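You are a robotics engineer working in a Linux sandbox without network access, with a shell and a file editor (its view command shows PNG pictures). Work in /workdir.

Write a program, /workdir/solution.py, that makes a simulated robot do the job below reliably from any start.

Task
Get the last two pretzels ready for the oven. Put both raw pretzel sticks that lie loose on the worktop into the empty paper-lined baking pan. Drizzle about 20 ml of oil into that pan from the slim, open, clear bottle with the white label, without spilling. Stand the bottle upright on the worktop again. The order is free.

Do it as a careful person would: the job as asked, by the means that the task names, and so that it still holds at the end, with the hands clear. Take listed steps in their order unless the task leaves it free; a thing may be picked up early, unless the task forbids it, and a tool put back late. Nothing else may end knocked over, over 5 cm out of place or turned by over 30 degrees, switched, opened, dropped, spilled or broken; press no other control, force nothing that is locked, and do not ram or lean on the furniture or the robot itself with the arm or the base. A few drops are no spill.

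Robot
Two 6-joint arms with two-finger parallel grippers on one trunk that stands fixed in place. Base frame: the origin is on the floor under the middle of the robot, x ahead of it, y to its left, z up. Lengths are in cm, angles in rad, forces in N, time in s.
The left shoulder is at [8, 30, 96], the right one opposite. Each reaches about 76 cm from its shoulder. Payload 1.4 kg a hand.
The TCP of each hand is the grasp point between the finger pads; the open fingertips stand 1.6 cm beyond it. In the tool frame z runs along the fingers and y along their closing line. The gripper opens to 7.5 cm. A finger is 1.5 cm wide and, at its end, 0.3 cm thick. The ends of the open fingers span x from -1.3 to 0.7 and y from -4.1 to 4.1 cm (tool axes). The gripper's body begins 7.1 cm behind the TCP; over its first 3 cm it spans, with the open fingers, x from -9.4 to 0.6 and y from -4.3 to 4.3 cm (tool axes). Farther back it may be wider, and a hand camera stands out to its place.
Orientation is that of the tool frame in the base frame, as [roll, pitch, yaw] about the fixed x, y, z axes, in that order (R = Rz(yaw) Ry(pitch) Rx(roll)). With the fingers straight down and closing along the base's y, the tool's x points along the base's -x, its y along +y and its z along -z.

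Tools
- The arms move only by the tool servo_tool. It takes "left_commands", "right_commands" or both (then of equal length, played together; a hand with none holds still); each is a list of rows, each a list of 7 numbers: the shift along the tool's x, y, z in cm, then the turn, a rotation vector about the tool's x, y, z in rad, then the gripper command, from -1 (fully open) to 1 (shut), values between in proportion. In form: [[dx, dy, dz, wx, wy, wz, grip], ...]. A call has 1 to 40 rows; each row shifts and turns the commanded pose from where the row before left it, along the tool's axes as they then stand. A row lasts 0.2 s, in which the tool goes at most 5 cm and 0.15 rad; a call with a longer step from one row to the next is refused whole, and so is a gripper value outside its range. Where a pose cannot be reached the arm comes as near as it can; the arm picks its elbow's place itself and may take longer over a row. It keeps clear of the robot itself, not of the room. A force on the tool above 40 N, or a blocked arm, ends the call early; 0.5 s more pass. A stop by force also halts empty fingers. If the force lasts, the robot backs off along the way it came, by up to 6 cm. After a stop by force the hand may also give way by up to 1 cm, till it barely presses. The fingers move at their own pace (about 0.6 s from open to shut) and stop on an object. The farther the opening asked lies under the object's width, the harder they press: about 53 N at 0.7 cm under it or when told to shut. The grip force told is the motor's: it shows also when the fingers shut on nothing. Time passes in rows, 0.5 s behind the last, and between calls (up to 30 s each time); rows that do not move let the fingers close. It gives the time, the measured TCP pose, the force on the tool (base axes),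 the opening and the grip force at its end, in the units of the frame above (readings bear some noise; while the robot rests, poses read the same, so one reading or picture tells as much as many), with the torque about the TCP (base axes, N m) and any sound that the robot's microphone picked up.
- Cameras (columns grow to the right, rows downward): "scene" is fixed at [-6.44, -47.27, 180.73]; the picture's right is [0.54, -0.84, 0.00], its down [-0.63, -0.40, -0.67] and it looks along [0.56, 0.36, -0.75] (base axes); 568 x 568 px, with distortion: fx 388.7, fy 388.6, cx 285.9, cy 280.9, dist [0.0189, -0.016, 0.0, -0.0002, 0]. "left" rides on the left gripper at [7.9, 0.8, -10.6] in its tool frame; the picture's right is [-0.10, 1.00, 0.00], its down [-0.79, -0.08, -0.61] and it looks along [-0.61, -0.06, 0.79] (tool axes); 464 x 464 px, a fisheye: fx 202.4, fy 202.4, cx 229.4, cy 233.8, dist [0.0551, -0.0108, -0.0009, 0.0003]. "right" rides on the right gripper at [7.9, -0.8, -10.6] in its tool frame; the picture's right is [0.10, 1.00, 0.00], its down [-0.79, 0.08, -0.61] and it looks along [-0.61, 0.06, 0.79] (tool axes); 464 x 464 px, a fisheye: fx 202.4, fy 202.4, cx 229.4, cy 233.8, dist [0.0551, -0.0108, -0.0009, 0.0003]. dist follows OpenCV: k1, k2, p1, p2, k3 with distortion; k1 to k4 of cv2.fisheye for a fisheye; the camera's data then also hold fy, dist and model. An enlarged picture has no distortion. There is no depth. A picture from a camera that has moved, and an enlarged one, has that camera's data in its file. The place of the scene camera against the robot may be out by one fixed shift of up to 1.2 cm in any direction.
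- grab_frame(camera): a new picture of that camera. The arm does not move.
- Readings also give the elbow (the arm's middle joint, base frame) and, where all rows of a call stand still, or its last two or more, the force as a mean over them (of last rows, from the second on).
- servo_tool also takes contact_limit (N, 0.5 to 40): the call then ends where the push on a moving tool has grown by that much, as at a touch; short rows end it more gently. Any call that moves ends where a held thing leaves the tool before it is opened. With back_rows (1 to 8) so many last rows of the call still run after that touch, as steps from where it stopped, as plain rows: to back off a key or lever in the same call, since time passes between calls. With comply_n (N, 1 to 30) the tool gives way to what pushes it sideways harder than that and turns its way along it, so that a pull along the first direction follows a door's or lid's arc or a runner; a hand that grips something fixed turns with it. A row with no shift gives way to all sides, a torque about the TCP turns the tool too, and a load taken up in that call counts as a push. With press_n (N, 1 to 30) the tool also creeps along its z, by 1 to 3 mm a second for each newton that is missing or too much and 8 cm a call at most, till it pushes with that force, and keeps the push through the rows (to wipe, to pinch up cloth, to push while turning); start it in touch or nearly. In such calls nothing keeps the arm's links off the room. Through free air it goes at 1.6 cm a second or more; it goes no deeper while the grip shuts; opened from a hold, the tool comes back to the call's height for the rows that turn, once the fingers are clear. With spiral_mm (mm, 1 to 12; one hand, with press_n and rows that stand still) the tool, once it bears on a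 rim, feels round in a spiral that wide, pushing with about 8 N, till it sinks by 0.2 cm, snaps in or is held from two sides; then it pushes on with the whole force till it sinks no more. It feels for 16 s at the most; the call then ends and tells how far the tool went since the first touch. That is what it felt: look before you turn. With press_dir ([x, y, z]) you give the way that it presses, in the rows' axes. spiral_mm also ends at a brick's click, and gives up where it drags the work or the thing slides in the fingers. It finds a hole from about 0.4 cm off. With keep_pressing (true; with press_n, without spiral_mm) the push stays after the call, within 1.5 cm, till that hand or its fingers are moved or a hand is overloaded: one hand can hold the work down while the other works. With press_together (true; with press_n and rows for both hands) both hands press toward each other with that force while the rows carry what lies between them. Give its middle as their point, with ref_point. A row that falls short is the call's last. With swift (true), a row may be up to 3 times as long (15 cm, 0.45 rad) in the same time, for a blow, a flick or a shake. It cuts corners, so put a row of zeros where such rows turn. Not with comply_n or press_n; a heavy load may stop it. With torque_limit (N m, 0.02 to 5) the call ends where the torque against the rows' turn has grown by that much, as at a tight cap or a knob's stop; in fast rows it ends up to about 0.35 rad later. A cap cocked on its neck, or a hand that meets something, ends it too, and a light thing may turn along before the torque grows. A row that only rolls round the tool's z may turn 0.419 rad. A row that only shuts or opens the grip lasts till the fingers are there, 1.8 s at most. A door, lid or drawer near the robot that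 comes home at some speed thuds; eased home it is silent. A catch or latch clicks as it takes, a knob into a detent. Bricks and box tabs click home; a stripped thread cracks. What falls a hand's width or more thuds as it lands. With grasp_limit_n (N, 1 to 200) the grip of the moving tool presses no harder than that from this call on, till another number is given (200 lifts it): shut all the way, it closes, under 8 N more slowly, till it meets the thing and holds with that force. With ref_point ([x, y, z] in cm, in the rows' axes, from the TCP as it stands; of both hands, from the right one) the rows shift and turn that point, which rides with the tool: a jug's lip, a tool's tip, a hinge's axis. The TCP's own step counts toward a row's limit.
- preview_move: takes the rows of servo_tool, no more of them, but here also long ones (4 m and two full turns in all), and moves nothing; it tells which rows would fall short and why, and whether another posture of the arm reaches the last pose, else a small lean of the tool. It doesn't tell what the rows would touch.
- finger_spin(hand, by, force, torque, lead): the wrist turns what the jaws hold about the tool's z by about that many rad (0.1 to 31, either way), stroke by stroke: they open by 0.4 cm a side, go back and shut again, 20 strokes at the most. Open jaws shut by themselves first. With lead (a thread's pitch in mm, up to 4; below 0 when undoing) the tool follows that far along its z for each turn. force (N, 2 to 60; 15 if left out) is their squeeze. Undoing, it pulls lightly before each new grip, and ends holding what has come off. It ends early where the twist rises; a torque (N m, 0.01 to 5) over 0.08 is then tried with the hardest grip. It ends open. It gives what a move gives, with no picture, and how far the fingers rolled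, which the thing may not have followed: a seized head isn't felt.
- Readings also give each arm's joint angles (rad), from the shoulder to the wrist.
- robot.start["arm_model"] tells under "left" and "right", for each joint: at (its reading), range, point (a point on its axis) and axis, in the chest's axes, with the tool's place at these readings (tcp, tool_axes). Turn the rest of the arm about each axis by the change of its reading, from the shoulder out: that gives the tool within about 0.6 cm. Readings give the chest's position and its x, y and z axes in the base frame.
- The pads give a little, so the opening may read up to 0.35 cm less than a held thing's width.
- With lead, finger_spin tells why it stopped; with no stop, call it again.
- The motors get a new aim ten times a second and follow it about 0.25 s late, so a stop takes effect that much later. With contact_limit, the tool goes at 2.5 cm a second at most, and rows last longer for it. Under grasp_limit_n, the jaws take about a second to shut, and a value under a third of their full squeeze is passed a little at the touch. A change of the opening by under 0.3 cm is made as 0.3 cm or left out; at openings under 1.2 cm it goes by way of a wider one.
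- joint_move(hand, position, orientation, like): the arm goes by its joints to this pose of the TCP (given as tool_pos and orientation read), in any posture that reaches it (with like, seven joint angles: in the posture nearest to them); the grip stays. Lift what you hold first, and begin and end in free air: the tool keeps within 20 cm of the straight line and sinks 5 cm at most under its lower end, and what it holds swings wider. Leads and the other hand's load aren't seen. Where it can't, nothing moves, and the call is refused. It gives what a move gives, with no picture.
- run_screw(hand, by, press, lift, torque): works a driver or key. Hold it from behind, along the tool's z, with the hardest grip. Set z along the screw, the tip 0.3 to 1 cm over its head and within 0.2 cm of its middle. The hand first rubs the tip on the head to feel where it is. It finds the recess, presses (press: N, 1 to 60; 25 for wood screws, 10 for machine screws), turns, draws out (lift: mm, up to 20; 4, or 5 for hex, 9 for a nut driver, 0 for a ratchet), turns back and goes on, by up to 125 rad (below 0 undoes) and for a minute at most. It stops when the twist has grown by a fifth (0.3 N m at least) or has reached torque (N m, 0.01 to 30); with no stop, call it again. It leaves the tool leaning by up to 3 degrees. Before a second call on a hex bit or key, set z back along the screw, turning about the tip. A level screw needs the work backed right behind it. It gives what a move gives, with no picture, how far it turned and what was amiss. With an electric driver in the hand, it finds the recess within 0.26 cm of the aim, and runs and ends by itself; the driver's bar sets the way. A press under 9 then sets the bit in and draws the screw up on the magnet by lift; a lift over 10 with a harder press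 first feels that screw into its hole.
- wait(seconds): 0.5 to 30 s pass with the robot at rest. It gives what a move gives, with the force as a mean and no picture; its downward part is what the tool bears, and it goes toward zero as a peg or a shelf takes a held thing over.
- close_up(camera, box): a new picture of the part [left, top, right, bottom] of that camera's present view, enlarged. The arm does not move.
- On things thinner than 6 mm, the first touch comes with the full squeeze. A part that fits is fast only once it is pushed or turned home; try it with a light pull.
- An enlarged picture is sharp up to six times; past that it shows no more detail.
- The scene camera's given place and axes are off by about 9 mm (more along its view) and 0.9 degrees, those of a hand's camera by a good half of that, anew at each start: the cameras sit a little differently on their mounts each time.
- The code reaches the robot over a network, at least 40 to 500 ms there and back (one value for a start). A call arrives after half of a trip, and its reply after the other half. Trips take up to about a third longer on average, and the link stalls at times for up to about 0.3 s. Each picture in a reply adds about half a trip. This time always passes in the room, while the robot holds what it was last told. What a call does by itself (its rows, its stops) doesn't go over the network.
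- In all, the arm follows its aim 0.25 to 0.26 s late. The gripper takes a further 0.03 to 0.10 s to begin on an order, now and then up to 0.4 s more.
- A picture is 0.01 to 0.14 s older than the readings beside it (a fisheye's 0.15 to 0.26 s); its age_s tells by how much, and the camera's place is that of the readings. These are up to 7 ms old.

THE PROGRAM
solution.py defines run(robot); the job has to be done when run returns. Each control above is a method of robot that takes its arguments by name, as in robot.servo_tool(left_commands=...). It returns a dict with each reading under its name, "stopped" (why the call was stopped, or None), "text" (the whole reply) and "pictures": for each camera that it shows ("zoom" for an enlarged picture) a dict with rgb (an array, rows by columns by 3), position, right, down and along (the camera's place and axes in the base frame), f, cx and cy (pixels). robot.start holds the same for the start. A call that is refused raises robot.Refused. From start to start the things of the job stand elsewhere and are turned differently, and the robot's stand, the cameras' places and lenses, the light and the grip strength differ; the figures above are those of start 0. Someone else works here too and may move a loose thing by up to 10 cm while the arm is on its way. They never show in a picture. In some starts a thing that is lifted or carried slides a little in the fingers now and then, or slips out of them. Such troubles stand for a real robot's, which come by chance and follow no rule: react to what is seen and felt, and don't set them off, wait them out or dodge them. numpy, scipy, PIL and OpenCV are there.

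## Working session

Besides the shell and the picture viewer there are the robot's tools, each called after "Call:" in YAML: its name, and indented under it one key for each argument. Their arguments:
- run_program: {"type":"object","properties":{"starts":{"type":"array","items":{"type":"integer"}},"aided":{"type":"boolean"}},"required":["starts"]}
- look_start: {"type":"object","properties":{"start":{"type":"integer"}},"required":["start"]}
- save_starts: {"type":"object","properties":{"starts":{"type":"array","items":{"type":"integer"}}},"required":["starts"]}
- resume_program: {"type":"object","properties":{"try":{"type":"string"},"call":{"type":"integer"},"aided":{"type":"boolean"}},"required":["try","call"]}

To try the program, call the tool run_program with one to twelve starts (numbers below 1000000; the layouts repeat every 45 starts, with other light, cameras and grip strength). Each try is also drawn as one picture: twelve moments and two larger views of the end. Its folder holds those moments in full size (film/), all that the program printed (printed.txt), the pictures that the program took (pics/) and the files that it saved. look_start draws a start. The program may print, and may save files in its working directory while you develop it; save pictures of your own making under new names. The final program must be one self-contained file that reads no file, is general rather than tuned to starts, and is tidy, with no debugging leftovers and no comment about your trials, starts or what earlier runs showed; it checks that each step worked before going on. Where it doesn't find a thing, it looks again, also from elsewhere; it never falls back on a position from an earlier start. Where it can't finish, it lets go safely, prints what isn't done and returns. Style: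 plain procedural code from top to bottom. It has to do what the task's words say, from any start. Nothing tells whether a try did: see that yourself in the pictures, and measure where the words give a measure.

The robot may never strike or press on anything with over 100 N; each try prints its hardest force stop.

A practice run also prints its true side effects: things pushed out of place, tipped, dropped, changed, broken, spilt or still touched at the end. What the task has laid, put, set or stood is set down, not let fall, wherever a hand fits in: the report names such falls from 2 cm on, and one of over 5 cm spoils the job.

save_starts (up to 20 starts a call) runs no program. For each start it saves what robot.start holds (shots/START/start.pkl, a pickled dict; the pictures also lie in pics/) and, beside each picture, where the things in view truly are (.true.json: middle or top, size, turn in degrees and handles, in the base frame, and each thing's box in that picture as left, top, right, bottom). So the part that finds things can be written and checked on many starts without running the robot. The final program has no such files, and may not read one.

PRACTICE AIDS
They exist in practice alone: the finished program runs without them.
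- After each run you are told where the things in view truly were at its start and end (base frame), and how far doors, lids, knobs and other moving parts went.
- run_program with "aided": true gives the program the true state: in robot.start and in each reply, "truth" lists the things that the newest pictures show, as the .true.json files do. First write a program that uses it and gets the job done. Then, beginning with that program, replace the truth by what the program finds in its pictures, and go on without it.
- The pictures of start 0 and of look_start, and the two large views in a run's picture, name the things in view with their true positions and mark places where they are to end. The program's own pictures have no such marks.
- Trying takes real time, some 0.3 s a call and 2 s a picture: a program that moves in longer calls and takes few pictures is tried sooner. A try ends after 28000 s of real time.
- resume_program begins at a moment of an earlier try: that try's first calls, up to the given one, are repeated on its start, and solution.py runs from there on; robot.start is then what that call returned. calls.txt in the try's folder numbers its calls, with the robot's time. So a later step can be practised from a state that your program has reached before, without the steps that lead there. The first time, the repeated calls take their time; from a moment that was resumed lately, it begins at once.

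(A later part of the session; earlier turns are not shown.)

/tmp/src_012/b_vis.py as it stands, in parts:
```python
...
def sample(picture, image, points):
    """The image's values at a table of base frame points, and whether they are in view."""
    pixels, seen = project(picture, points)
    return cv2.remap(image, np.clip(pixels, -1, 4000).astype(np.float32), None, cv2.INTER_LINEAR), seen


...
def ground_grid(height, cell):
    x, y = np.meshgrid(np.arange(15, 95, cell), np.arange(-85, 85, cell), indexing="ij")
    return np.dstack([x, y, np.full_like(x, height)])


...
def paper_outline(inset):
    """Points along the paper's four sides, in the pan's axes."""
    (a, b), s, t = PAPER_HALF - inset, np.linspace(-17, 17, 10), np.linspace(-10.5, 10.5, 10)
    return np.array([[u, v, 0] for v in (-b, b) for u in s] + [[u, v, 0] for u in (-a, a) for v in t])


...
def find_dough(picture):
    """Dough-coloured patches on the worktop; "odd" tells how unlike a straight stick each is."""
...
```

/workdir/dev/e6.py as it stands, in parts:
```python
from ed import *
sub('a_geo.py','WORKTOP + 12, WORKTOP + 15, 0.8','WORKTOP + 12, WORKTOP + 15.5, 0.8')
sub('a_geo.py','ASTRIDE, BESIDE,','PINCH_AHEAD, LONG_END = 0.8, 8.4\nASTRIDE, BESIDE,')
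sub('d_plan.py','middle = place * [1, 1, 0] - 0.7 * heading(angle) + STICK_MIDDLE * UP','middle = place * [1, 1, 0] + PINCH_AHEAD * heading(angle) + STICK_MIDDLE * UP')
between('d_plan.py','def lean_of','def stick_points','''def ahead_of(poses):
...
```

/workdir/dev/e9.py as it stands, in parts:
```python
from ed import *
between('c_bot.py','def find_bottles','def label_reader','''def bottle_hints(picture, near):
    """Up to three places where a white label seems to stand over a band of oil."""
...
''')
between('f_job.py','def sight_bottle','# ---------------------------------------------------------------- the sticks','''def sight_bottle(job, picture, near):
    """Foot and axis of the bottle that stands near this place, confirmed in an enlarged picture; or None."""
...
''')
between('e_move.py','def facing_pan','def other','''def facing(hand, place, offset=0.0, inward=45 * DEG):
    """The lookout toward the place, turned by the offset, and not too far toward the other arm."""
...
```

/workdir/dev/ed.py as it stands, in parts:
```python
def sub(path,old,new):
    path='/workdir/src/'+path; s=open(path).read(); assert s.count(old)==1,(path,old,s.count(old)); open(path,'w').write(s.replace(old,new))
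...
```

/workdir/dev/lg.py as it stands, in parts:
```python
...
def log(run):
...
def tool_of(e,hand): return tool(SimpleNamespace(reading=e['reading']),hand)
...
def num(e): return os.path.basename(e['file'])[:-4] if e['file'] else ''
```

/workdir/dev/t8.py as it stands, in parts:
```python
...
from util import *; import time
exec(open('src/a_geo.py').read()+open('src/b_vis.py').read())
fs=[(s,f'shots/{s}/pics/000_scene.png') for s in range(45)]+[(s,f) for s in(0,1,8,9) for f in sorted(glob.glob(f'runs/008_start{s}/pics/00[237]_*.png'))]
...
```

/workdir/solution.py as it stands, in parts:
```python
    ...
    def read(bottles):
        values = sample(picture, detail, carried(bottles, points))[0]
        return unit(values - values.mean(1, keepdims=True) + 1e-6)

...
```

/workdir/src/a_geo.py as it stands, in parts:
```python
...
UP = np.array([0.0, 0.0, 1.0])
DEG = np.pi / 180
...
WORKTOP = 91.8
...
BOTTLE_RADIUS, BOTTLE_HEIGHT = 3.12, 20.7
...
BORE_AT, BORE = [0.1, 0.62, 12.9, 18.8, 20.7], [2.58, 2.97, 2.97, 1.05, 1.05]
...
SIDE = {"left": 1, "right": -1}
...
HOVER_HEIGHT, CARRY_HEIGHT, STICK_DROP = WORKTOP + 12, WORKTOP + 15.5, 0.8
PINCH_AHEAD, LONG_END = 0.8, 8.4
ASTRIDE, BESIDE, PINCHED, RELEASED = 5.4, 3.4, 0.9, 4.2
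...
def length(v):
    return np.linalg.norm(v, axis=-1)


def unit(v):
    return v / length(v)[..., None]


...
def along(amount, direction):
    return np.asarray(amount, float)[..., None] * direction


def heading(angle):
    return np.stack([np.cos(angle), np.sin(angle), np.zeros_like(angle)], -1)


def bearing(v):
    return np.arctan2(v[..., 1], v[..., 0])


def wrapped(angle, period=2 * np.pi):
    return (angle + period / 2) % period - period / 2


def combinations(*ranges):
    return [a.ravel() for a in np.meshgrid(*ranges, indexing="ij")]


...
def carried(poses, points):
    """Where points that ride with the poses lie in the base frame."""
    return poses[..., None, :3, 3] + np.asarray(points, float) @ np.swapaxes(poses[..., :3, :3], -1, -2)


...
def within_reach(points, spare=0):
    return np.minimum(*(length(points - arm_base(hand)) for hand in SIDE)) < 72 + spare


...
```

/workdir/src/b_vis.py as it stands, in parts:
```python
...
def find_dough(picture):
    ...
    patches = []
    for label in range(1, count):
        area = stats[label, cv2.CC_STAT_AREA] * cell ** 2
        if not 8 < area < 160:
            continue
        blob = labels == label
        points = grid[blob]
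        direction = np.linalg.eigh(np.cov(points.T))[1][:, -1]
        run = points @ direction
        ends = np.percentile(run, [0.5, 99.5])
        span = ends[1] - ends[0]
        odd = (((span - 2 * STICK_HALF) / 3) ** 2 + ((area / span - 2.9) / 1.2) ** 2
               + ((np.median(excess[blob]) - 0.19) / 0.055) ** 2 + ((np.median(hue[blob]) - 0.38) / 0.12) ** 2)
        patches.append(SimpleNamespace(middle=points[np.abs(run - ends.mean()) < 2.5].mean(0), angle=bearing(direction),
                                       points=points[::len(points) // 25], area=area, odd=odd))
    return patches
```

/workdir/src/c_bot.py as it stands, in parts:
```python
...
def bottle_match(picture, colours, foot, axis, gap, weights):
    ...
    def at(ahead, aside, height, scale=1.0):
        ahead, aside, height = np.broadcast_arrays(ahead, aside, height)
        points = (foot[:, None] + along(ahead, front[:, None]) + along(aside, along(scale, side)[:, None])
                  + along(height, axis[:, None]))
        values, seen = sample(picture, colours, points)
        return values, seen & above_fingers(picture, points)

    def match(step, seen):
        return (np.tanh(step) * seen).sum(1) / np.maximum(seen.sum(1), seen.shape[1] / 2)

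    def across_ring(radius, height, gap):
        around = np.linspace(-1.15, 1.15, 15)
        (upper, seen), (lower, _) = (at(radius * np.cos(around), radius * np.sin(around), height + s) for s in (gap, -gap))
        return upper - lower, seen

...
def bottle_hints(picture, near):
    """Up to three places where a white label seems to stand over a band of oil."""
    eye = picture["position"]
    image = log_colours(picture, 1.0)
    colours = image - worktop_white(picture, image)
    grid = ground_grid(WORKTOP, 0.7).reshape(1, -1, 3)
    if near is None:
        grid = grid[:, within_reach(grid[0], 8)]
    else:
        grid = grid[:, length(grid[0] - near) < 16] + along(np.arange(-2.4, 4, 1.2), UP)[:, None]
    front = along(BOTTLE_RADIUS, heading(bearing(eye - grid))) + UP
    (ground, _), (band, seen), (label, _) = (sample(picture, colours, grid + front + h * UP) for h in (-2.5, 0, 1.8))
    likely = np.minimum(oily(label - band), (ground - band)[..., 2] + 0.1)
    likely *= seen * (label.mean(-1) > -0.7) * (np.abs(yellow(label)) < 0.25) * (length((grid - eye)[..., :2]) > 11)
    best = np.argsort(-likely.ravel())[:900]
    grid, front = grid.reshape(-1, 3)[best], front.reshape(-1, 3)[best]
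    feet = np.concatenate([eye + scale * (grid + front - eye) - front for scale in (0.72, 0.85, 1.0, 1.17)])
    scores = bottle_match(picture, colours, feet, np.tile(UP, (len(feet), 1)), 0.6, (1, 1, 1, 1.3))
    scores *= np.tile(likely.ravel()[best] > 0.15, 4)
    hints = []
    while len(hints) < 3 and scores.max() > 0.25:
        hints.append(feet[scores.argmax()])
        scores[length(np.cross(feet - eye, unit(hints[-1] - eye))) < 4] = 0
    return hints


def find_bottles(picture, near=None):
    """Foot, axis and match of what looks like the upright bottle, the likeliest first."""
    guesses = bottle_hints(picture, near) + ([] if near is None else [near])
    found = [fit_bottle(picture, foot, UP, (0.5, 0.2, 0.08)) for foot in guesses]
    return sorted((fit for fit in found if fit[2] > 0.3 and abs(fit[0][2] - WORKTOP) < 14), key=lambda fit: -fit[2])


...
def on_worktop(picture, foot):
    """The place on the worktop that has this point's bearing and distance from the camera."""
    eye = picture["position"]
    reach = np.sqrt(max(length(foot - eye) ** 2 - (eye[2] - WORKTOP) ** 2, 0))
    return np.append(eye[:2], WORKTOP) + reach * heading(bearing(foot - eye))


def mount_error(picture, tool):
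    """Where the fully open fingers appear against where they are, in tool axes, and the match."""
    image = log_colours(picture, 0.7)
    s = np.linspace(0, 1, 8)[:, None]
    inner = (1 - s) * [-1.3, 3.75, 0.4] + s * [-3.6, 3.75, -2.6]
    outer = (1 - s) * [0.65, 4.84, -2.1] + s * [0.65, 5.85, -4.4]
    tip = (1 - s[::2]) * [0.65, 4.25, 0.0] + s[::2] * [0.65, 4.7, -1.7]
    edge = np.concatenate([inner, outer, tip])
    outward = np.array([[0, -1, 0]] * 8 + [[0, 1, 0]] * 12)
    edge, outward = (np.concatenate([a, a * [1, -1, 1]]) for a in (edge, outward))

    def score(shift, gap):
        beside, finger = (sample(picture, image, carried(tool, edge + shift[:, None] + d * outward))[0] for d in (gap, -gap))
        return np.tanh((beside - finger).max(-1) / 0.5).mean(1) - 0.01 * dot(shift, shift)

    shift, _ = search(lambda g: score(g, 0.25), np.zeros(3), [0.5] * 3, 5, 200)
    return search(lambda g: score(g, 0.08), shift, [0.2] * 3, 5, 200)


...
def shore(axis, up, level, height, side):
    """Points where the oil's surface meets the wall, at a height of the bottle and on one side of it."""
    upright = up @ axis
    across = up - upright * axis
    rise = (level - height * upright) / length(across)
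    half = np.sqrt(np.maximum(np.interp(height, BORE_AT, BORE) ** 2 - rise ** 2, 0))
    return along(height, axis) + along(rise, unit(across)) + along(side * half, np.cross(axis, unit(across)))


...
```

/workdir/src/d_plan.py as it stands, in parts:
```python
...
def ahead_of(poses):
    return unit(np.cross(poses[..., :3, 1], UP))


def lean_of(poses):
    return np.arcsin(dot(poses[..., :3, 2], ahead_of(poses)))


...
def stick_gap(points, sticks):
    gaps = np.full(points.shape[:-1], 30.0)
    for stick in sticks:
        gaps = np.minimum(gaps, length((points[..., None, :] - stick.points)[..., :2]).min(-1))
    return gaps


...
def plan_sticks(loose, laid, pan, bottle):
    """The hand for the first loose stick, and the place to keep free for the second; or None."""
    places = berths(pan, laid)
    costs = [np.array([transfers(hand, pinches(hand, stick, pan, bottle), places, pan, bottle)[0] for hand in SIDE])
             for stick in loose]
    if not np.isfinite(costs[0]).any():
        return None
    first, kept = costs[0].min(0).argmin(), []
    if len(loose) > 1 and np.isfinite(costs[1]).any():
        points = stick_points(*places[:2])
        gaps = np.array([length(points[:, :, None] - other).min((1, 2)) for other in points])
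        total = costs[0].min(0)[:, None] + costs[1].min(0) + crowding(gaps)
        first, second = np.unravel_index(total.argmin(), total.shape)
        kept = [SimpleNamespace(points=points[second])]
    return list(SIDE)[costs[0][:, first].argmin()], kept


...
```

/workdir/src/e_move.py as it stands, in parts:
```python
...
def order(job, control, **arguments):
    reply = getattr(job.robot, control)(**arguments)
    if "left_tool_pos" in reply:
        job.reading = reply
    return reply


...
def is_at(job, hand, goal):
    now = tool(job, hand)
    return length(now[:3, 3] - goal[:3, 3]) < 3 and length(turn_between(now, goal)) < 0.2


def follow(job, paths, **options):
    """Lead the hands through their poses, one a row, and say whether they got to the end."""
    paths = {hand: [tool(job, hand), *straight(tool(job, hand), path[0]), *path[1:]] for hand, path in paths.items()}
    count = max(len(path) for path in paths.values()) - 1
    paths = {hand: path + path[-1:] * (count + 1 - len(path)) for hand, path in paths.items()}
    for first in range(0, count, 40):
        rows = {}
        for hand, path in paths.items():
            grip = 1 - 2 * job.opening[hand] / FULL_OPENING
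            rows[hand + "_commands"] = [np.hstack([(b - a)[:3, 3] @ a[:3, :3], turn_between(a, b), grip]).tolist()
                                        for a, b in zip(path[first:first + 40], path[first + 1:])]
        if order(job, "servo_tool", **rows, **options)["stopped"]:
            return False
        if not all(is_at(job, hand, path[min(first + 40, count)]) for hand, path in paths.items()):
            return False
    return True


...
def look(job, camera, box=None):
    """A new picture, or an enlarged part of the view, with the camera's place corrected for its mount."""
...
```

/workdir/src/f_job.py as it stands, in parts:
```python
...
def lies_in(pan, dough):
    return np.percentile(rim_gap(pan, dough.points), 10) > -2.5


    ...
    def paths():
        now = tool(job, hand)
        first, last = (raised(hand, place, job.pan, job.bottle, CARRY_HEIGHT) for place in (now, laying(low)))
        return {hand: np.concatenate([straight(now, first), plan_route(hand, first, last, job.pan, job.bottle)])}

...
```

View /workdir/runs/017_start73/film.png

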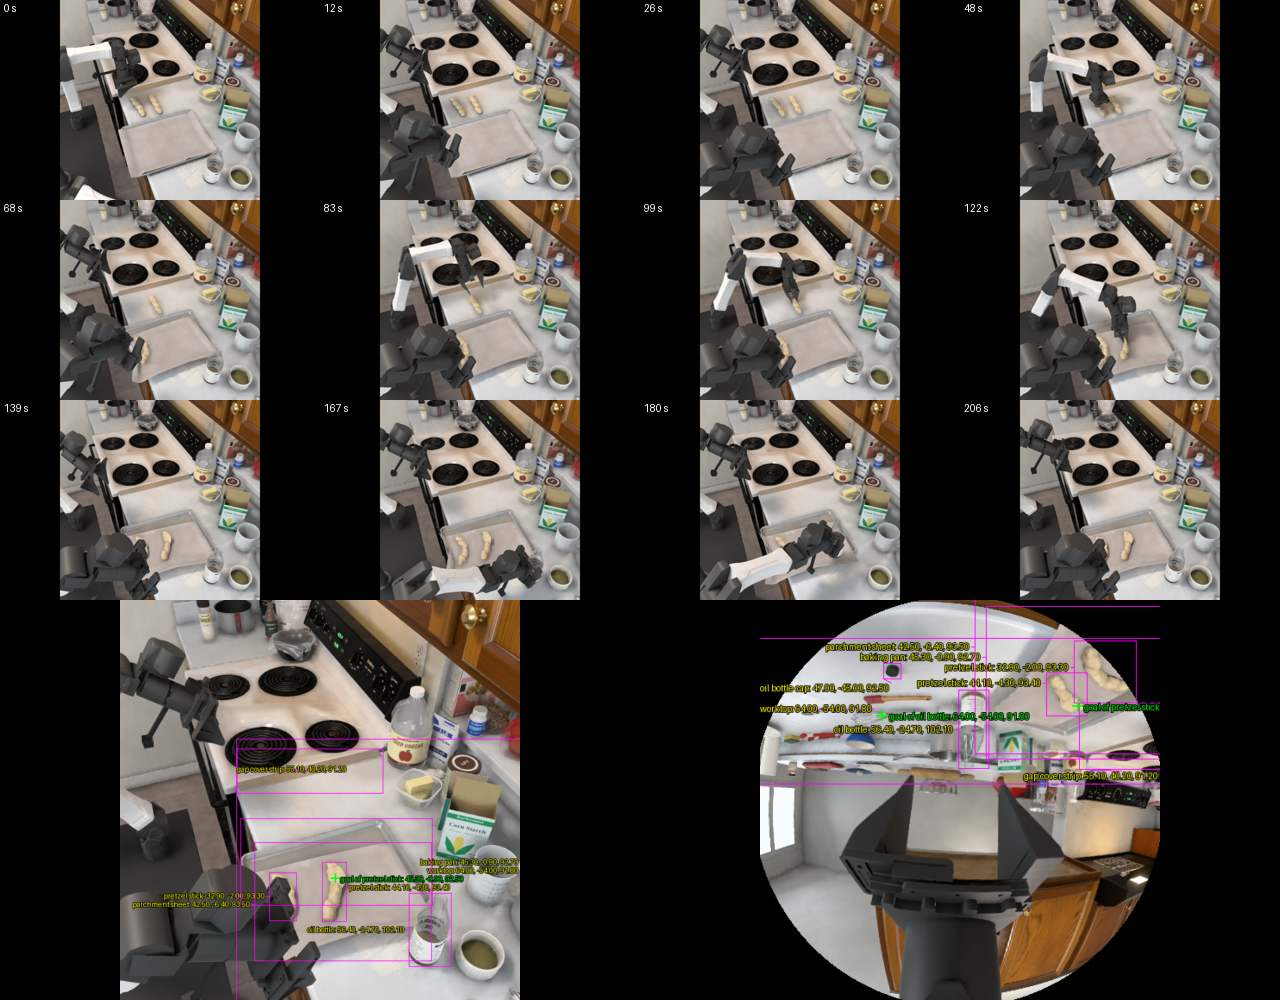

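```bash
cd /workdir/dev && cat lg.py | head -50; cat > p8.py <<'EOF'
from lg import *
rows=[]
for run in sorted(d.split('/')[-2] for pat in sys.argv[1:] for d in glob.glob('/workdir/runs/%s/log.pkl'%pat)):
    L=[e for e in log(run) if e['f']=='order']; nth=0
    def get(e,name): return [t for t in e['r'].get('truth',[]) if t['name']==name]
    def near(e,T):
        S=get(e,'pretzel stick')
        if S:
            t=min(S,key=lambda t:length(T[:3,3]-t['centre']))
            if length(T[:3,3]-t['centre'])<12: return t
    off=None
    for i,e in enumerate(L):
        k=e['k']; hand='left' if 'left_commands' in k else 'right'
        if k.get('grasp_limit_n',99)<10:
            T=tool_of(e,hand); t=near(e,T); a=ahead_of(T)
            if t:
                c=np.array(t['corners']); run_=(c-T[:3,3])@a; off=(-(run_.max()+run_.min())/2,lean_of(T)/DEG)
        if e['by'][-2:]==['put_down','follow'] or ('put_down' in e['by'] and 'glide' not in e['by'] and 'release_stick' not in e['by']):
            nth+=1
            b=L[i-1]; Tb=tool_of(b,hand); T=tool_of(e,hand); a=ahead_of(T); t=near(b,Tb); t2=near(e,T)
            P=[get(x,'parchment sheet') for x in (L[i-2],b,e)]
            if not t or not t2 or not P[1] or not P[2]: continue
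            c=np.array(t['corners'])-Tb[:3,3]; r=c@a; back,front=c[np.argsort(r)[:2]].mean(0),c[np.argsort(r)[2:]].mean(0)
            c2=np.array(t2['corners'])-T[:3,3]; r2=np.sort(c2@a)
            d=np.array(P[2][0]['centre'])-P[1][0]['centre']; d0=np.array(P[1][0]['centre'])-P[0][0]['centre'] if P[0] else np.zeros(3)
            print('%s#%d%s off %+.1f lean %2.0f/%2.0f | back %5.1f %5.1f front %5.1f %5.1f | moved %.1f after %5.1f %4.1f | drag pre %+.1f arc %+.1f side %+.1f'%(run[1:3]+run[9:].rjust(3),nth,hand[0],*off,lean_of(T)/DEG,back@a,back[2],front@a,front[2],(T-Tb)[:3,3]@a,r2[:2].mean(),r2[2:].mean(),d0@a,d@a,d@np.cross(UP,a)))
EOF
python3 p8.py '016_start*' '017_start*'
```

```text
import sys; sys.path.insert(0,'/workdir/dev')
from util import *
exec(parts('a','b','c','d','e','f','g','h'))
np.set_printoptions(precision=1,suppress=True,linewidth=200)
def log(run):
    L=pickle.load(open(glob.glob(f'/workdir/runs/{run}/log.pkl')[0],'rb'))
    files=sorted(f for f in glob.glob(f'/workdir/runs/{run}/pics/*.png') if not os.path.basename(f).startswith('000'))
    i=0; reading=L[0]['r']; truth=[]; pic=None; n=0; known={}
    for e in L:
        if e['f']=='order':
            n+=1; r=e['r']
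            if 'left_tool_pos' in r: reading=r
            if r.get('pictures'): pic=files[i] if i<len(files) else None; i+=1; truth=r.get('truth',[])
        e.update(reading=reading,truth=truth,file=pic,n=n,t=reading['time_s'])
        key=lambda p:(p['camera'],tuple(np.round(p['along'],5)),p['f'],p['cx'])
        if e['f']=='start': known[key(dict(e['r']['pictures']['scene'],camera='scene'))]=(f'/workdir/runs/{run}/pics/000_scene.png',e['r'].get('truth',[]))
        if e['f']=='look': known[key(e['r'])]=(pic,truth)
        for x in e['a']:
            if isinstance(x,dict) and 'camera' in x: e['file'],e['truth']=known[key(x)]; e['pic']=x
    return L
def pic_of(e):
    p=dict(e['r'] if e['f']=='look' else e['pic']); p['rgb']=load(e['file'])['rgb']; p['name']=e['file']; return p
def tr(e,name): return [t for t in e['truth'] if t['name']==name]
def tool_of(e,hand): return tool(SimpleNamespace(reading=e['reading']),hand)
def stick_angle(t):
    k=np.array(t['corners'])[:,:2]; return bearing(np.linalg.svd(k-k.mean(0))[2][0])
def num(e): return os.path.basename(e['file'])[:-4] if e['file'] else ''
16 58#1l off +0.7 lean 12/15 | back  -6.5  -6.2 front   5.1  -4.2 | moved 5.7 after  -9.0  6.2 | drag pre +0.0 arc +1.1 side -0.9
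16 58#2l off +0.6 lean 36/41 | back  -4.0  -7.0 front   5.8  -4.1 | moved 5.4 after  -7.7  6.2 | drag pre +0.0 arc +0.2 side -0.2
16 60#1l off +0.4 lean 30/31 | back  -4.8  -6.5 front   5.7  -3.3 | moved 5.2 after  -8.0  5.9 | drag pre -0.9 arc +0.0 side -0.2
16 60#2l off +0.7 lean 12/12 | back  -6.1  -5.0 front   5.5  -4.0 | moved 5.4 after  -8.5  6.6 | drag pre +0.0 arc +0.0 side +0.0
16 63#1r off +0.6 lean 36/37 | back  -2.9  -5.4 front   7.9  -1.9 | moved 6.3 after  -7.8  6.7 | drag pre +0.0 arc -0.9 side +0.2
16 63#2r off +2.7 lean 43/40 | back  -5.4  -7.3 front   5.5  -2.3 | moved 5.8 after  -9.6  5.6 | drag pre +0.0 arc -0.6 side +0.2
16 64#1l off +0.7 lean 12/10 | back  -4.0  -5.7 front   6.3  -3.4 | moved 5.5 after  -7.5  6.9 | drag pre +0.0 arc +0.5 side +0.0
16 64#2l off +0.7 lean 36/41 | back  -6.1  -5.2 front   5.4  -4.2 | moved 6.3 after  -6.6  5.5 | drag pre +0.0 arc +0.0 side +0.0
16 65#1l off +0.5 lean 18/17 | back  -5.3  -5.3 front   6.2  -3.8 | moved 5.7 after  -7.7  7.1 | drag pre +0.0 arc +1.1 side -1.0
16 65#2l off +1.6 lean 36/39 | back  -3.8  -5.8 front   5.5  -0.0 | moved 4.9 after  -8.9  5.6 | drag pre +0.0 arc -1.0 side +0.3
16 66#1r off +2.1 lean 42/40 | back  -5.9  -7.9 front   6.3  -2.9 | moved 5.5 after -10.1  6.3 | drag pre -1.9 arc +0.4 side +0.1
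16 66#2l off +1.6 lean 43/44 | back  -4.0  -7.4 front   5.5  -3.7 | moved 6.0 after  -7.9  5.6 | drag pre +0.0 arc +0.0 side +0.0
16 72#1r off -0.1 lean 42/41 | back  -4.9  -6.9 front   6.8  -3.9 | moved 5.9 after  -8.5  7.2 | drag pre -0.3 arc +1.1 side +0.2
16 72#2r off -0.4 lean 37/37 | back  -4.9  -5.8 front   6.7  -5.3 | moved 6.1 after  -7.4  6.9 | drag pre +0.0 arc +0.2 side +0.0
16 74#1l off +0.5 lean 48/44 | back  -4.0  -5.8 front   6.3  -2.3 | moved 5.5 after  -6.8  6.1 | drag pre +0.0 arc -1.4 side -0.4
16 74#2l off +0.4 lean 36/40 | back  -5.5  -5.6 front   6.2  -4.3 | moved 6.0 after  -5.9  6.4 | drag pre +0.0 arc +0.0 side +0.0
16 87#1r off +1.0 lean 24/24 | back  -5.1  -7.5 front   6.8  -3.6 | moved 5.2 after  -9.0  6.7 | drag pre -1.2 arc -0.3 side +0.6
16 87#2r off +0.8 lean 37/35 | back  -4.4  -6.9 front   5.6  -3.9 | moved 5.9 after  -8.8  5.7 | drag pre +0.0 arc +0.0 side +0.0
16 90#1r off +0.6 lean 35/35 | back  -3.5  -7.9 front   6.6  -4.8 | moved 5.4 after  -7.1  6.5 | drag pre +0.0 arc -0.5 side +0.0
16 90#2r off +2.2 lean 37/36 | back  -4.1  -7.5 front   6.4  -2.3 | moved 5.8 after  -8.4  6.2 | drag pre +0.0 arc -0.2 side +0.1
16 95#1r off +3.0 lean 43/40 | back  -5.6  -7.1 front   5.7  -2.6 | moved 5.5 after -10.5  5.6 | drag pre +0.0 arc -1.9 side +0.6
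16 95#2r off +1.3 lean 36/36 | back  -4.4  -7.8 front   6.1  -3.9 | moved 6.0 after  -9.2  6.1 | drag pre +0.0 arc +0.0 side +0.0
16 96#1l off +1.8 lean 36/39 | back  -5.9  -8.0 front   5.4  -3.5 | moved 5.2 after  -9.3  5.1 | drag pre -2.1 arc +1.0 side +0.3
16 96#2l off +2.5 lean 48/44 | back  -7.8  -7.9 front   4.3  -2.4 | moved 5.4 after -10.6  4.5 | drag pre +0.0 arc +2.0 side -1.0
17 58#1l off +0.8 lean 12/15 | back  -6.5  -5.7 front   5.2  -3.9 | moved 5.9 after  -8.9  6.0 | drag pre +0.0 arc +0.7 side -0.8
17 58#2l off +0.4 lean 36/40 | back  -4.5  -7.0 front   6.1  -3.6 | moved 5.0 after  -7.7  6.3 | drag pre +0.0 arc +0.0 side +0.0
17 63#1r off +1.5 lean 36/36 | back  -4.4  -8.5 front   5.7  -4.7 | moved 5.6 after  -9.0  5.8 | drag pre -0.2 arc -0.0 side +0.7
17 63#2r off +1.9 lean 42/40 | back  -4.6  -7.3 front   6.7  -2.1 | moved 5.5 after  -9.3  6.5 | drag pre +0.0 arc -1.3 side +0.5
17 64#1l off +0.3 lean 12/11 | back  -4.2  -5.0 front   5.8  -4.5 | moved 5.7 after  -6.1  6.0 | drag pre +0.0 arc +0.8 side -0.1
17 64#2l off +0.8 lean 36/41 | back  -5.8  -5.0 front   5.6  -3.9 | moved 5.4 after  -6.8  5.9 | drag pre +0.0 arc +0.6 side -0.3
17 67#1l off +1.0 lean 18/19 | back  -6.0  -6.2 front   5.0  -4.2 | moved 5.7 after  -8.7  6.1 | drag pre +0.0 arc +1.6 side -1.6
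17 67#3l off +1.9 lean 42/39 | back  -6.0  -8.8 front   4.7  -2.7 | moved 5.1 after  -9.8  4.7 | drag pre -0.9 arc -0.2 side +0.1
17 68#1r off +0.9 lean 44/40 | back  -4.9  -8.3 front   6.9  -3.0 | moved 5.7 after  -9.3  7.0 | drag pre -1.3 arc +0.0 side +0.6
17 68#2l off +0.9 lean 42/41 | back  -5.7  -7.4 front   5.0  -4.4 | moved 6.1 after  -8.2  5.1 | drag pre +0.0 arc +0.0 side +0.0
17 69#1r off -0.6 lean 37/36 | back  -4.7  -6.2 front   6.7  -4.3 | moved 5.8 after  -8.8  7.1 | drag pre +0.3 arc -0.1 side +0.0
17 69#2l off +4.2 lean 42/43 | back  -6.9  -9.5 front   3.1  -0.9 | moved 5.4 after -11.3  3.4 | drag pre -0.4 arc +0.3 side +0.1
17 70#1l off +1.4 lean 36/41 | back  -5.4  -7.7 front   5.8  -2.9 | moved 5.5 after  -8.9  5.8 | drag pre -1.9 arc +1.1 side -0.3
17 70#2l off +1.5 lean 12/13 | back  -5.8  -6.7 front   5.5  -3.1 | moved 5.6 after -10.3  6.4 | drag pre +0.0 arc +0.0 side +0.0
17 71#1r off -0.3 lean 36/42 | back  -5.6  -5.0 front   5.6  -5.4 | moved 5.8 after  -7.7  7.2 | drag pre +0.0 arc +0.1 side -0.1
17 71#2l off +0.9 lean 42/46 | back  -4.5  -6.5 front   6.3  -3.5 | moved 5.9 after  -6.9  6.3 | drag pre +0.0 arc -0.4 side -0.1
17 73#1l off -0.2 lean  6/ 7 | back  -4.8  -4.5 front   6.2  -5.3 | moved 5.9 after  -6.4  8.0 | drag pre +0.0 arc +3.5 side -1.0
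17 73#2l off +1.6 lean -6/-7 | back  -4.5  -6.4 front   5.6  -2.2 | moved 5.2 after  -9.5  5.3 | drag pre +0.0 arc -1.7 side +0.4
17 75#1r off +2.1 lean 42/40 | back  -4.4  -7.3 front   6.0  -1.3 | moved 5.4 after  -9.4  6.6 | drag pre -0.0 arc -1.7 side +0.1
17 75#2r off +1.4 lean 36/36 | back  -4.5  -7.9 front   5.5  -4.0 | moved 5.7 after  -8.1  5.2 | drag pre +0.0 arc +0.0 side +0.0
17 76#1l off +0.4 lean  6/ 9 | back  -4.6  -5.2 front   7.0  -3.0 | moved 5.5 after  -7.9  7.7 | drag pre +0.0 arc +0.5 side -0.3
17 76#2l off +0.2 lean 36/41 | back  -3.2  -6.2 front   7.3  -2.4 | moved 5.8 after  -6.0  7.3 | drag pre +0.0 arc +0.0 side +0.0
17 77#1r off -1.6 lean 36/36 | back  -4.8  -4.0 front   6.3  -4.6 | moved 6.5 after  -5.8  7.5 | drag pre +0.0 arc +1.1 side -0.0
17 77#2r off -1.7 lean 36/37 | back  -5.3  -3.6 front   5.2  -5.1 | moved 6.5 after  -6.1  7.1 | drag pre +0.0 arc +0.6 side +0.2
```

```bash
cd /workdir/dev && ls ../runs/017_start67/pics/*.png | xargs -n1 basename | head -24 | tr '\n' ' '; cat m1.py; python3 - <<'EOF'
from lg import *
L=[e for e in log('017_start67') if e['f']=='order']
for e in L[21:34]:
    P=[t for t in e['r'].get('truth',[]) if t['name']=='parchment sheet']
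    print(e['n'],'%.1f'%e['t'],num(e),e['r'].get('left_wrist_force'),P and {k:np.round(v,1).tolist() for k,v in P[0].items() if k in('corners','own_corners')})
print([k for k in P[0]] if P else '')
EOF
```

```text
000_left.png 000_right.png 000_scene.png 004_right.png 005_left.png 006_scene.png 009_right.png 010_zoom.png 011_zoom.png 015_left.png 018_left.png 029_right.png 031_scene.png 038_left.png 041_right.png 042_left.png 043_scene.png 045_right.png 046_zoom.png 047_zoom.png 048_zoom.png 053_left.png 055_left.png 069_right.png from util import *
import sys
ims=[]
for spec in sys.argv[2:]:
    run,ns=spec.split(':')
    for n in ns.split(','):
        f=glob.glob(f'/workdir/runs/{run}/pics/{n}_*.png')[0]; im=np.array(Image.open(f).convert('RGB'))
        im=cv2.resize(im,(464,464),interpolation=cv2.INTER_AREA); cv2.putText(im,run[9:]+' '+os.path.basename(f)[:-4],(5,20),0,.6,(255,0,255),2); ims.append(im)
put(ims,int(sys.argv[1]))
22 50.7 018_left [-2.6, 3.9, -4.0] {'corners': [[67.9, -19.1, 94.0], [65.6, 7.5, 94.0], [25.7, 4.6, 94.0], [27.5, -22.1, 94.6]], 'own_corners': [[67.9, -19.1, 94.0], [65.6, 7.5, 94.0], [25.7, 4.6, 94.0], [27.5, -22.1, 94.6]]}
23 50.7 029_right None {'corners': [[67.9, -19.1, 94.0], [65.6, 7.5, 94.0], [25.7, 4.6, 94.0], [27.5, -22.1, 94.6]], 'own_corners': [[67.9, -19.1, 94.0], [65.6, 7.5, 94.0], [25.7, 4.6, 94.0], [27.5, -22.1, 94.6]]}
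24 50.7 031_scene None {'corners': [[67.9, -19.1, 94.0], [65.6, 7.5, 94.0], [25.7, 4.6, 94.0], [27.5, -22.1, 94.6]], 'own_corners': [[67.9, -19.1, 94.0], [65.6, 7.5, 94.0], [25.7, 4.6, 94.0], [27.5, -22.1, 94.6]]}
25 53.5 031_scene [-0.1, 0.5, 0.4] {'corners': [[67.9, -19.1, 94.0], [65.6, 7.5, 94.0], [25.7, 4.6, 94.0], [27.5, -22.1, 94.6]], 'own_corners': [[67.9, -19.1, 94.0], [65.6, 7.5, 94.0], [25.7, 4.6, 94.0], [27.5, -22.1, 94.6]]}
26 56.0 031_scene [1.3, 0.2, 2.9] {'corners': [[67.4, -20.2, 94.5], [64.4, 6.1, 92.2], [25.0, 1.9, 95.0], [27.4, -24.8, 95.9]], 'own_corners': [[67.4, -20.2, 94.5], [64.4, 6.1, 92.2], [25.0, 1.9, 95.0], [27.4, -24.8, 95.9]]}
27 57.6 031_scene [-0.3, 0.5, 1.5] {'corners': [[67.4, -20.2, 94.5], [64.3, 6.2, 92.2], [25.0, 1.9, 95.0], [27.2, -24.8, 95.8]], 'own_corners': [[67.4, -20.2, 94.5], [64.3, 6.2, 92.2], [25.0, 1.9, 95.0], [27.2, -24.8, 95.8]]}
28 58.8 031_scene [-4.0, 5.6, -1.8] {'corners': [[67.8, -19.6, 94.2], [64.2, 6.8, 92.2], [25.1, 1.7, 95.2], [27.7, -24.9, 95.8]], 'own_corners': [[67.8, -19.6, 94.2], [64.2, 6.8, 92.2], [25.1, 1.7, 95.2], [27.7, -24.9, 95.8]]}
29 60.4 031_scene [-2.2, 2.5, -2.2] {'corners': [[71.9, -17.9, 95.3], [66.6, 8.3, 94.1], [27.1, 0.6, 94.0], [32.1, -25.6, 95.0]], 'own_corners': [[71.9, -17.9, 95.3], [66.6, 8.3, 94.1], [27.1, 0.6, 94.0], [32.1, -25.6, 95.0]]}
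30 60.4 038_left None {'corners': [[71.8, -17.8, 95.6], [66.4, 8.3, 94.4], [27.1, 0.6, 94.0], [32.1, -25.6, 95.0]], 'own_corners': [[71.8, -17.8, 95.6], [66.4, 8.3, 94.4], [27.1, 0.6, 94.0], [32.1, -25.6, 95.0]]}
31 64.9 038_left [-0.9, -1.4, 4.6] {'corners': [[71.8, -17.8, 95.5], [66.4, 8.3, 94.4], [27.1, 0.6, 94.0], [32.0, -25.6, 95.0]], 'own_corners': [[71.8, -17.8, 95.5], [66.4, 8.3, 94.4], [27.1, 0.6, 94.0], [32.0, -25.6, 95.0]]}
32 64.9 041_right None {'corners': [[71.8, -17.8, 95.5], [66.4, 8.3, 94.4], [27.1, 0.6, 94.0], [32.0, -25.6, 95.0]], 'own_corners': [[71.8, -17.8, 95.5], [66.4, 8.3, 94.4], [27.1, 0.6, 94.0], [32.0, -25.6, 95.0]]}
33 64.9 042_left None {'corners': [[71.8, -17.8, 95.5], [66.4, 8.3, 94.4], [27.1, 0.6, 94.0], [32.0, -25.6, 95.0]], 'own_corners': [[71.8, -17.8, 95.5], [66.4, 8.3, 94.4], [27.1, 0.6, 94.0], [32.0, -25.6, 95.0]]}
34 64.9 043_scene None {'corners': [[71.8, -17.8, 95.5], [66.4, 8.3, 94.4], [27.1, 0.6, 94.0], [32.0, -25.6, 95.0]], 'own_corners': [[71.8, -17.8, 95.5], [66.4, 8.3, 94.4], [27.1, 0.6, 94.0], [32.0, -25.6, 95.0]]}
['name', 'centre', 'corners', 'top_z', 'own_corners', 'lies_open']xargs: basename: terminated by signal 13
```

```bash
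cd /workdir/dev && python3 - <<'EOF'
from lg import *
L=[e for e in log('015_start5*') if e['f']=='order']
keys={}
for e in L:
    for t in e['r'].get('truth',[]):
        keys.setdefault(t['name'],set()).update(t.keys())
for k,v in keys.items(): print(k,sorted(v))
print(sorted(set(k for e in L for k in e['r'].keys())))
print(set(e['r'].get('sound') for e in L if 'sound' in e['r']))
EOF
cat o1.py; cat > unused.py <<'EOF'
import ast,sys,re
src=open('/workdir/solution.py').read().split('# ---- development log')[0]
tree=ast.parse(src)
names=[n.id for n in ast.walk(tree) if isinstance(n,ast.Name) and isinstance(n.ctx,ast.Load)]
top=[]
for n in tree.body:
    if isinstance(n,ast.FunctionDef): top.append(n.name)
    if isinstance(n,ast.Assign): top+=[x.id for t in n.targets for x in ast.walk(t) if isinstance(x,ast.Name)]
print('unused top',[t for t in top if t not in names]); print('dups',[t for t in set(top) if top.count(t)>1])
import builtins
for f in tree.body:
    if isinstance(f,ast.FunctionDef):
        st={x.id for x in ast.walk(f) if isinstance(x,ast.Name) and isinstance(x.ctx,ast.Store)}|{a.arg for x in ast.walk(f) if isinstance(x,ast.arguments) for a in x.args+([x.vararg] if x.vararg else [])+([x.kwarg] if x.kwarg else [])}|{x.name for x in ast.walk(f) if isinstance(x,ast.FunctionDef) and x is not f}
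        ld={x.id for x in ast.walk(f) if isinstance(x,ast.Name) and isinstance(x.ctx,ast.Load)}
        if st-ld-{'_'}: print(f.name,'unused',st-ld-{'_'})
        und=ld-st-set(top)-set(dir(builtins))-{'np','cv2','Rotation','SimpleNamespace'}
        if und: print(f.name,'undefined',und)
        if st&set(top): print(f.name,'shadows',st&set(top))
print('long',[(i+1,len(l)) for i,l in enumerate(src.split('\n')) if len(l)>120])
EOF
python3 unused.py
```

```text
pretzel stick ['centre', 'corners', 'name', 'top_z']
baking pan ['centre', 'foot_top_z', 'name', 'size', 'tilt', 'yaw']
oil bottle ['centre', 'foot_top_z', 'name', 'size', 'tilt', 'yaw']
worktop ['name', 'size', 'top', 'yaw']
oil bottle cap ['centre', 'foot_top_z', 'name', 'size', 'tilt', 'yaw']
gap cover strip ['centre', 'foot_top_z', 'name', 'size', 'tilt', 'yaw']
parchment sheet ['centre', 'corners', 'lies_open', 'name', 'own_corners', 'top_z']
utensil drawer ['axis', 'centre', 'handles', 'moves', 'name', 'now', 'shut_open']
butter piece ['centre', 'corners', 'name', 'top_z']
butter tub ['centre', 'foot_top_z', 'name', 'size', 'tilt', 'yaw']
vinegar jug ['centre', 'foot_top_z', 'handles', 'name', 'size', 'tilt', 'yaw']
corn starch box ['centre', 'foot_top_z', 'name', 'size', 'tilt', 'yaw']
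ramekin ['centre', 'foot_top_z', 'name', 'size', 'tilt', 'yaw']
corn starch box flap ['axis', 'centre', 'handles', 'moves', 'name', 'now', 'pivot', 'shut_open']
measuring cup ['centre', 'foot_top_z', 'name', 'size', 'tilt', 'yaw']
cutlery drawer ['axis', 'centre', 'handles', 'moves', 'name', 'now', 'shut_open']
baking soda box ['centre', 'foot_top_z', 'name', 'size', 'tilt', 'yaw']
vinegar jug cap ['centre', 'foot_top_z', 'name', 'size', 'tilt', 'yaw']
right front burner knob ['axis', 'centre', 'handles', 'moves', 'name', 'now', 'pivot', 'shut_open']
crumpled butter wrapper ['centre', 'foot_top_z', 'name', 'size', 'tilt', 'yaw']
baking soda box flap ['axis', 'centre', 'handles', 'moves', 'name', 'now', 'pivot', 'shut_open']
pastry brush ['centre', 'foot_top_z', 'handles', 'name', 'size', 'tilt', 'yaw']
whisk ['centre', 'foot_top_z', 'handles', 'name', 'size', 'tilt', 'yaw']
saucepan ['centre', 'foot_top_z', 'handles', 'name', 'size', 'tilt', 'yaw']
['1.51 times; it has an f, cx and cy of its own', '1.80 times; it has an f, cx and cy of its own', '1.81 times; it has an f, cx and cy of its own', '2.31 times; it has an f, cx and cy of its own', '2.39 times; it has an f, cx and cy of its own', '2.76 times; it has an f, cx and cy of its own', '2.85 times; it has an f, cx and cy of its own', '2.89 times; it has an f, cx and cy of its own', '2.93 times; it has an f, cx and cy of its own', '3.01 times; it has an f, cx and cy of its own', '3.04 times; it has an f, cx and cy of its own', '3.06 times; it has an f, cx and cy of its own', '3.08 times; it has an f, cx and cy of its own', '3.21 times; it has an f, cx and cy of its own', '3.24 times; it has an f, cx and cy of its own', '3.25 times; it has an f, cx and cy of its own', '3.28 times; it has an f, cx and cy of its own', '3.38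 times; it has an f, cx and cy of its own', '3.40 times; it has an f, cx and cy of its own', '3.42 times; it has an f, cx and cy of its own', '3.60 times; it has an f, cx and cy of its own', '3.61 times; it has an f, cx and cy of its own', '3.70 times; it has an f, cx and cy of its own', '3.88 times; it has an f, cx and cy of its own', '4.76 times; it has an f, cx and cy of its own', 'chest axes', 'chest position', 'left hand out of reach, approached as far as the arm can', "left joints allow a turn about the tool's z of", 'left_elbow', 'left_gripper_force', 'left_joint angles', 'left_mean force', 'left_moment', 'left_opening', 'left_orientation', 'left_tool_pos', 'left_wrist_force', 'pictures', "right joints allow a turn about the tool's z of", 'right_elbow', 'right_gripper_force', 'right_joint angles', 'right_mean force', 'right_moment', 'right_opening', 'right_orientation', 'right_tool_pos', 'right_wrist_force', 'stopped', 'taken', 'text', 'time_s', 'truth']
set()
from lg import *
for run in sorted(d.split('/')[-2] for d in glob.glob('/workdir/runs/%s/log.pkl'%sys.argv[1])):
    o=[]; v0=None
    for e in log(run):
        f,r,a=e['f'],e['r'],e['a']
        if f=='find_vertical': o.append('mis%.1f'%(a[1].misread/DEG))
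        if f=='plumb_line': o.append('sup%.1f'%r[1])
        if f=='first_gauges': o.append('G'+','.join('%.0f:%.0f/%.2f'%(g.tilt/DEG,g.volume,g.match) for g in r)); 
        if f=='pour_portion': o.append('%.1f%s>'%(a[2]/DEG,'' if r else '!'))
        if f=='oil_gone': o[-1]+='%.1f'%r if r is not None else 'None'
        if f=='follow_label' and r is not None and np.abs(r-a[1]).max()>1e-6: o.append('SLID')
        if f=='follow_label' and r is None and e['cpu']>0.3: o.append('LOST')
        if f=='order' and r.get('stopped'): o.append('STOP(%s)'%r['stopped'].split(': ')[1][:18])
    print(run[9:],' '.join(o))
unused top []
dups []
find_dough shadows {'run'}
mount_error shadows {'tool'}
shore shadows {'rise'}
plan_sticks shadows {'other'}
long [(366, 122), (379, 124), (476, 123), (616, 125), (643, 125), (726, 121), (952, 121), (1159, 121), (1211, 121), (1292, 125)]
```

```bash
cd /workdir/dev && cat ed.py; cd ..; for n in 366 379 476 616 643 726 952 1159 1211 1292; do sed -n ${n}p solution.py; done
```

```text
def sub(path,old,new):
    path='/workdir/src/'+path; s=open(path).read(); assert s.count(old)==1,(path,old,s.count(old)); open(path,'w').write(s.replace(old,new))
def between(path,a,b,new):
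    path='/workdir/src/'+path; s=open(path).read(); i=s.index(a); j=s.index(b,i) if b else len(s); open(path,'w').write(s[:i]+new+s[j:])
    (inner, seen_in), (outer, seen_out) = (sample(picture, layers, carried(poses, paper_outline(g))) for g in (gap, -gap))
        close = (np.hypot(x - near[0, 3], y - near[1, 3]) < 15) & (np.abs(wrapped(yaw - bearing(near[:3, 0]), np.pi)) < 0.6)
        (upper, seen), (lower, _) = (at(radius * np.cos(around), radius * np.sin(around), height + s) for s in (gap, -gap))
        beside, finger = (sample(picture, image, carried(tool, edge + shift[:, None] + d * outward))[0] for d in (gap, -gap))
    """The level, from the foot, at which a pale line or a step parts the olive surface from the amber oil; and the match."""
    """The tool's arc down to this pose, about the stick's longer end, which lands first and must not shove the paper."""
    return any(job.opening[hand] == 0 and abs(job.reading[hand + "_opening"] - 2 * BOTTLE_RADIUS) > 0.7 for hand in SIDE)
    places = [(match, on_worktop(picture, foot)) for picture in pictures[:2] for foot, _, match in find_bottles(picture)]
    """Set the fingertips on the worktop astride the stick's middle and pinch it gently; gives the arm's sag, or None."""
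    laid = [dough for dough in find_dough(look(job, hand)) if lies_in(job.pan, dough) and stick_gap(lay[:3, 3], [dough]) < 3]
```

```bash
cd /workdir/dev && cat > e10.py <<'EOF'
from ed import *
sub('b_vis.py','''    (inner, seen_in), (outer, seen_out) = (sample(picture, layers, carried(poses, paper_outline(g))) for g in (gap, -gap))
''','''    inner, seen_in = sample(picture, layers, carried(poses, paper_outline(gap)))
    outer, seen_out = sample(picture, layers, carried(poses, paper_outline(-gap)))
''')
sub('b_vis.py','''        close = (np.hypot(x - near[0, 3], y - near[1, 3]) < 15) & (np.abs(wrapped(yaw - bearing(near[:3, 0]), np.pi)) < 0.6)
''','''        close = np.hypot(x - near[0, 3], y - near[1, 3]) < 15
        close &= np.abs(wrapped(yaw - bearing(near[:3, 0]), np.pi)) < 0.6
''')
sub('b_vis.py','''        run = points @ direction
        ends = np.percentile(run, [0.5, 99.5])
''','''        lengthwise = points @ direction
        ends = np.percentile(lengthwise, [0.5, 99.5])
''')
sub('b_vis.py','''        patches.append(SimpleNamespace(middle=points[np.abs(run - ends.mean()) < 2.5].mean(0), angle=bearing(direction),
                                       points=points[::len(points) // 25], area=area, odd=odd))
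''','''        central = points[np.argsort(np.abs(lengthwise - ends.mean()))[:len(points) // 3]]
        patches.append(SimpleNamespace(middle=central.mean(0), angle=bearing(direction), area=area, odd=odd,
                                       points=points[::len(points) // 25]))
''') if False else None
sub('b_vis.py','''        patches.append(SimpleNamespace(middle=points[np.abs(run - ends.mean()) < 2.5].mean(0), angle=bearing(direction),
                                       points=points[::len(points) // 25], area=area, odd=odd))
''','''        patches.append(SimpleNamespace(middle=points[np.abs(lengthwise - ends.mean()) < 2.5].mean(0), area=area,
                                       angle=bearing(direction), points=points[::len(points) // 25], odd=odd))
''')
sub('c_bot.py','''        around = np.linspace(-1.15, 1.15, 15)
        (upper, seen), (lower, _) = (at(radius * np.cos(around), radius * np.sin(around), height + s) for s in (gap, -gap))
''','''        ring = radius * heading(np.linspace(-1.15, 1.15, 15))
        (upper, seen), (lower, _) = (at(ring[:, 0], ring[:, 1], height + s) for s in (gap, -gap))
''')
sub('c_bot.py','def mount_error(picture, tool):','def mount_error(picture, gripper):')
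sub('c_bot.py','''        beside, finger = (sample(picture, image, carried(tool, edge + shift[:, None] + d * outward))[0] for d in (gap, -gap))
''','''        beside, finger = (sample(picture, image, carried(gripper, edge + shift[:, None] + d * outward))[0]
                          for d in (gap, -gap))
''')
sub('c_bot.py','''"""The level, from the foot, at which a pale line or a step parts the olive surface from the amber oil; and the match."""''',
 '''"""The level over the foot at which a pale line or a step parts the surface from the amber oil; and the match."""''')
sub('c_bot.py','''    rise = (level - height * upright) / length(across)
    half = np.sqrt(np.maximum(np.interp(height, BORE_AT, BORE) ** 2 - rise ** 2, 0))
    return along(height, axis) + along(rise, unit(across)) + along(side * half, np.cross(axis, unit(across)))
''','''    above = (level - height * upright) / length(across)
    half = np.sqrt(np.maximum(np.interp(height, BORE_AT, BORE) ** 2 - above ** 2, 0))
    return along(height, axis) + along(above, unit(across)) + along(side * half, np.cross(axis, unit(across)))
''')
sub('c_bot.py','''    grid = ground_grid(WORKTOP, 0.7).reshape(1, -1, 3)
    if near is None:
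        grid = grid[:, within_reach(grid[0], 8)]
    else:
        grid = grid[:, length(grid[0] - near) < 16] + along(np.arange(-2.4, 4, 1.2), UP)[:, None]
''','''    if near is None:
        grid = ground_grid(WORKTOP, 0.7).reshape(1, -1, 3)
        grid = grid[:, within_reach(grid[0], 8)]
    else:
        grid = np.column_stack(combinations(np.arange(-16, 16, 0.7), np.arange(-16, 16, 0.7), [0]))
        grid = near * [1, 1, 0] + grid[length(grid) < 16] + along(WORKTOP + np.arange(-2.4, 4, 1.2), UP)[:, None]
''')
sub('d_plan.py','''"""The tool's arc down to this pose, about the stick's longer end, which lands first and must not shove the paper."""''',
 '''"""The tool's arc down to this pose, about the stick's longer end, which lands first and mustn't shove the paper."""''')
sub('d_plan.py','''length(points[:, :, None] - other).min((1, 2)) for other in points])''','''length(points[:, :, None] - each).min((1, 2)) for each in points])''')
sub('e_move.py','''    return any(job.opening[hand] == 0 and abs(job.reading[hand + "_opening"] - 2 * BOTTLE_RADIUS) > 0.7 for hand in SIDE)
''','''    shut = [hand for hand in SIDE if job.opening[hand] == 0]
    return any(abs(job.reading[hand + "_opening"] - 2 * BOTTLE_RADIUS) > 0.7 for hand in shut)
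''')
sub('e_move.py','''        if order(job, "servo_tool", **rows, **options)["stopped"]:
            return False
        if not all(is_at(job, hand, path[min(first + 40, count)]) for hand, path in paths.items()):
            return False
''','''        try:
            stopped = order(job, "servo_tool", **rows, **options)["stopped"]
        except job.robot.Refused:
            return False
        if stopped or not all(is_at(job, hand, path[min(first + 40, count)]) for hand, path in paths.items()):
            return False
''')
sub('f_job.py','''    places = [(match, on_worktop(picture, foot)) for picture in pictures[:2] for foot, _, match in find_bottles(picture)]
    places = [place for _, place in sorted(places, key=lambda pair: -pair[0]) if within_reach(place, 18)]
''','''    found = [(match, on_worktop(picture, foot)) for picture in pictures[:2] for foot, _, match in find_bottles(picture)]
    places = [place for _, place in sorted(found, key=lambda pair: -pair[0]) if within_reach(place, 18)]
''')
sub('f_job.py','''"""Set the fingertips on the worktop astride the stick's middle and pinch it gently; gives the arm's sag, or None."""''',
 '''"""Set the fingertips on the worktop astride the stick and pinch it gently; gives the arm's sag, or None."""''')
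sub('f_job.py','''    laid = [dough for dough in find_dough(look(job, hand)) if lies_in(job.pan, dough) and stick_gap(lay[:3, 3], [dough]) < 3]
''','''    laid = [dough for dough in find_dough(look(job, hand))
            if lies_in(job.pan, dough) and stick_gap(lay[:3, 3], [dough]) < 3]
''')
sub('a_geo.py','PINCH_AHEAD, LONG_END = 0.8, 8.4','PINCH_AHEAD, LONG_END = 1.0, 8.4')
EOF
python3 e10.py && cd .. && ./mk.sh && python3 dev/unused.py
```

```text
1601 solution.py
unused top ['run']
dups []
long []
```

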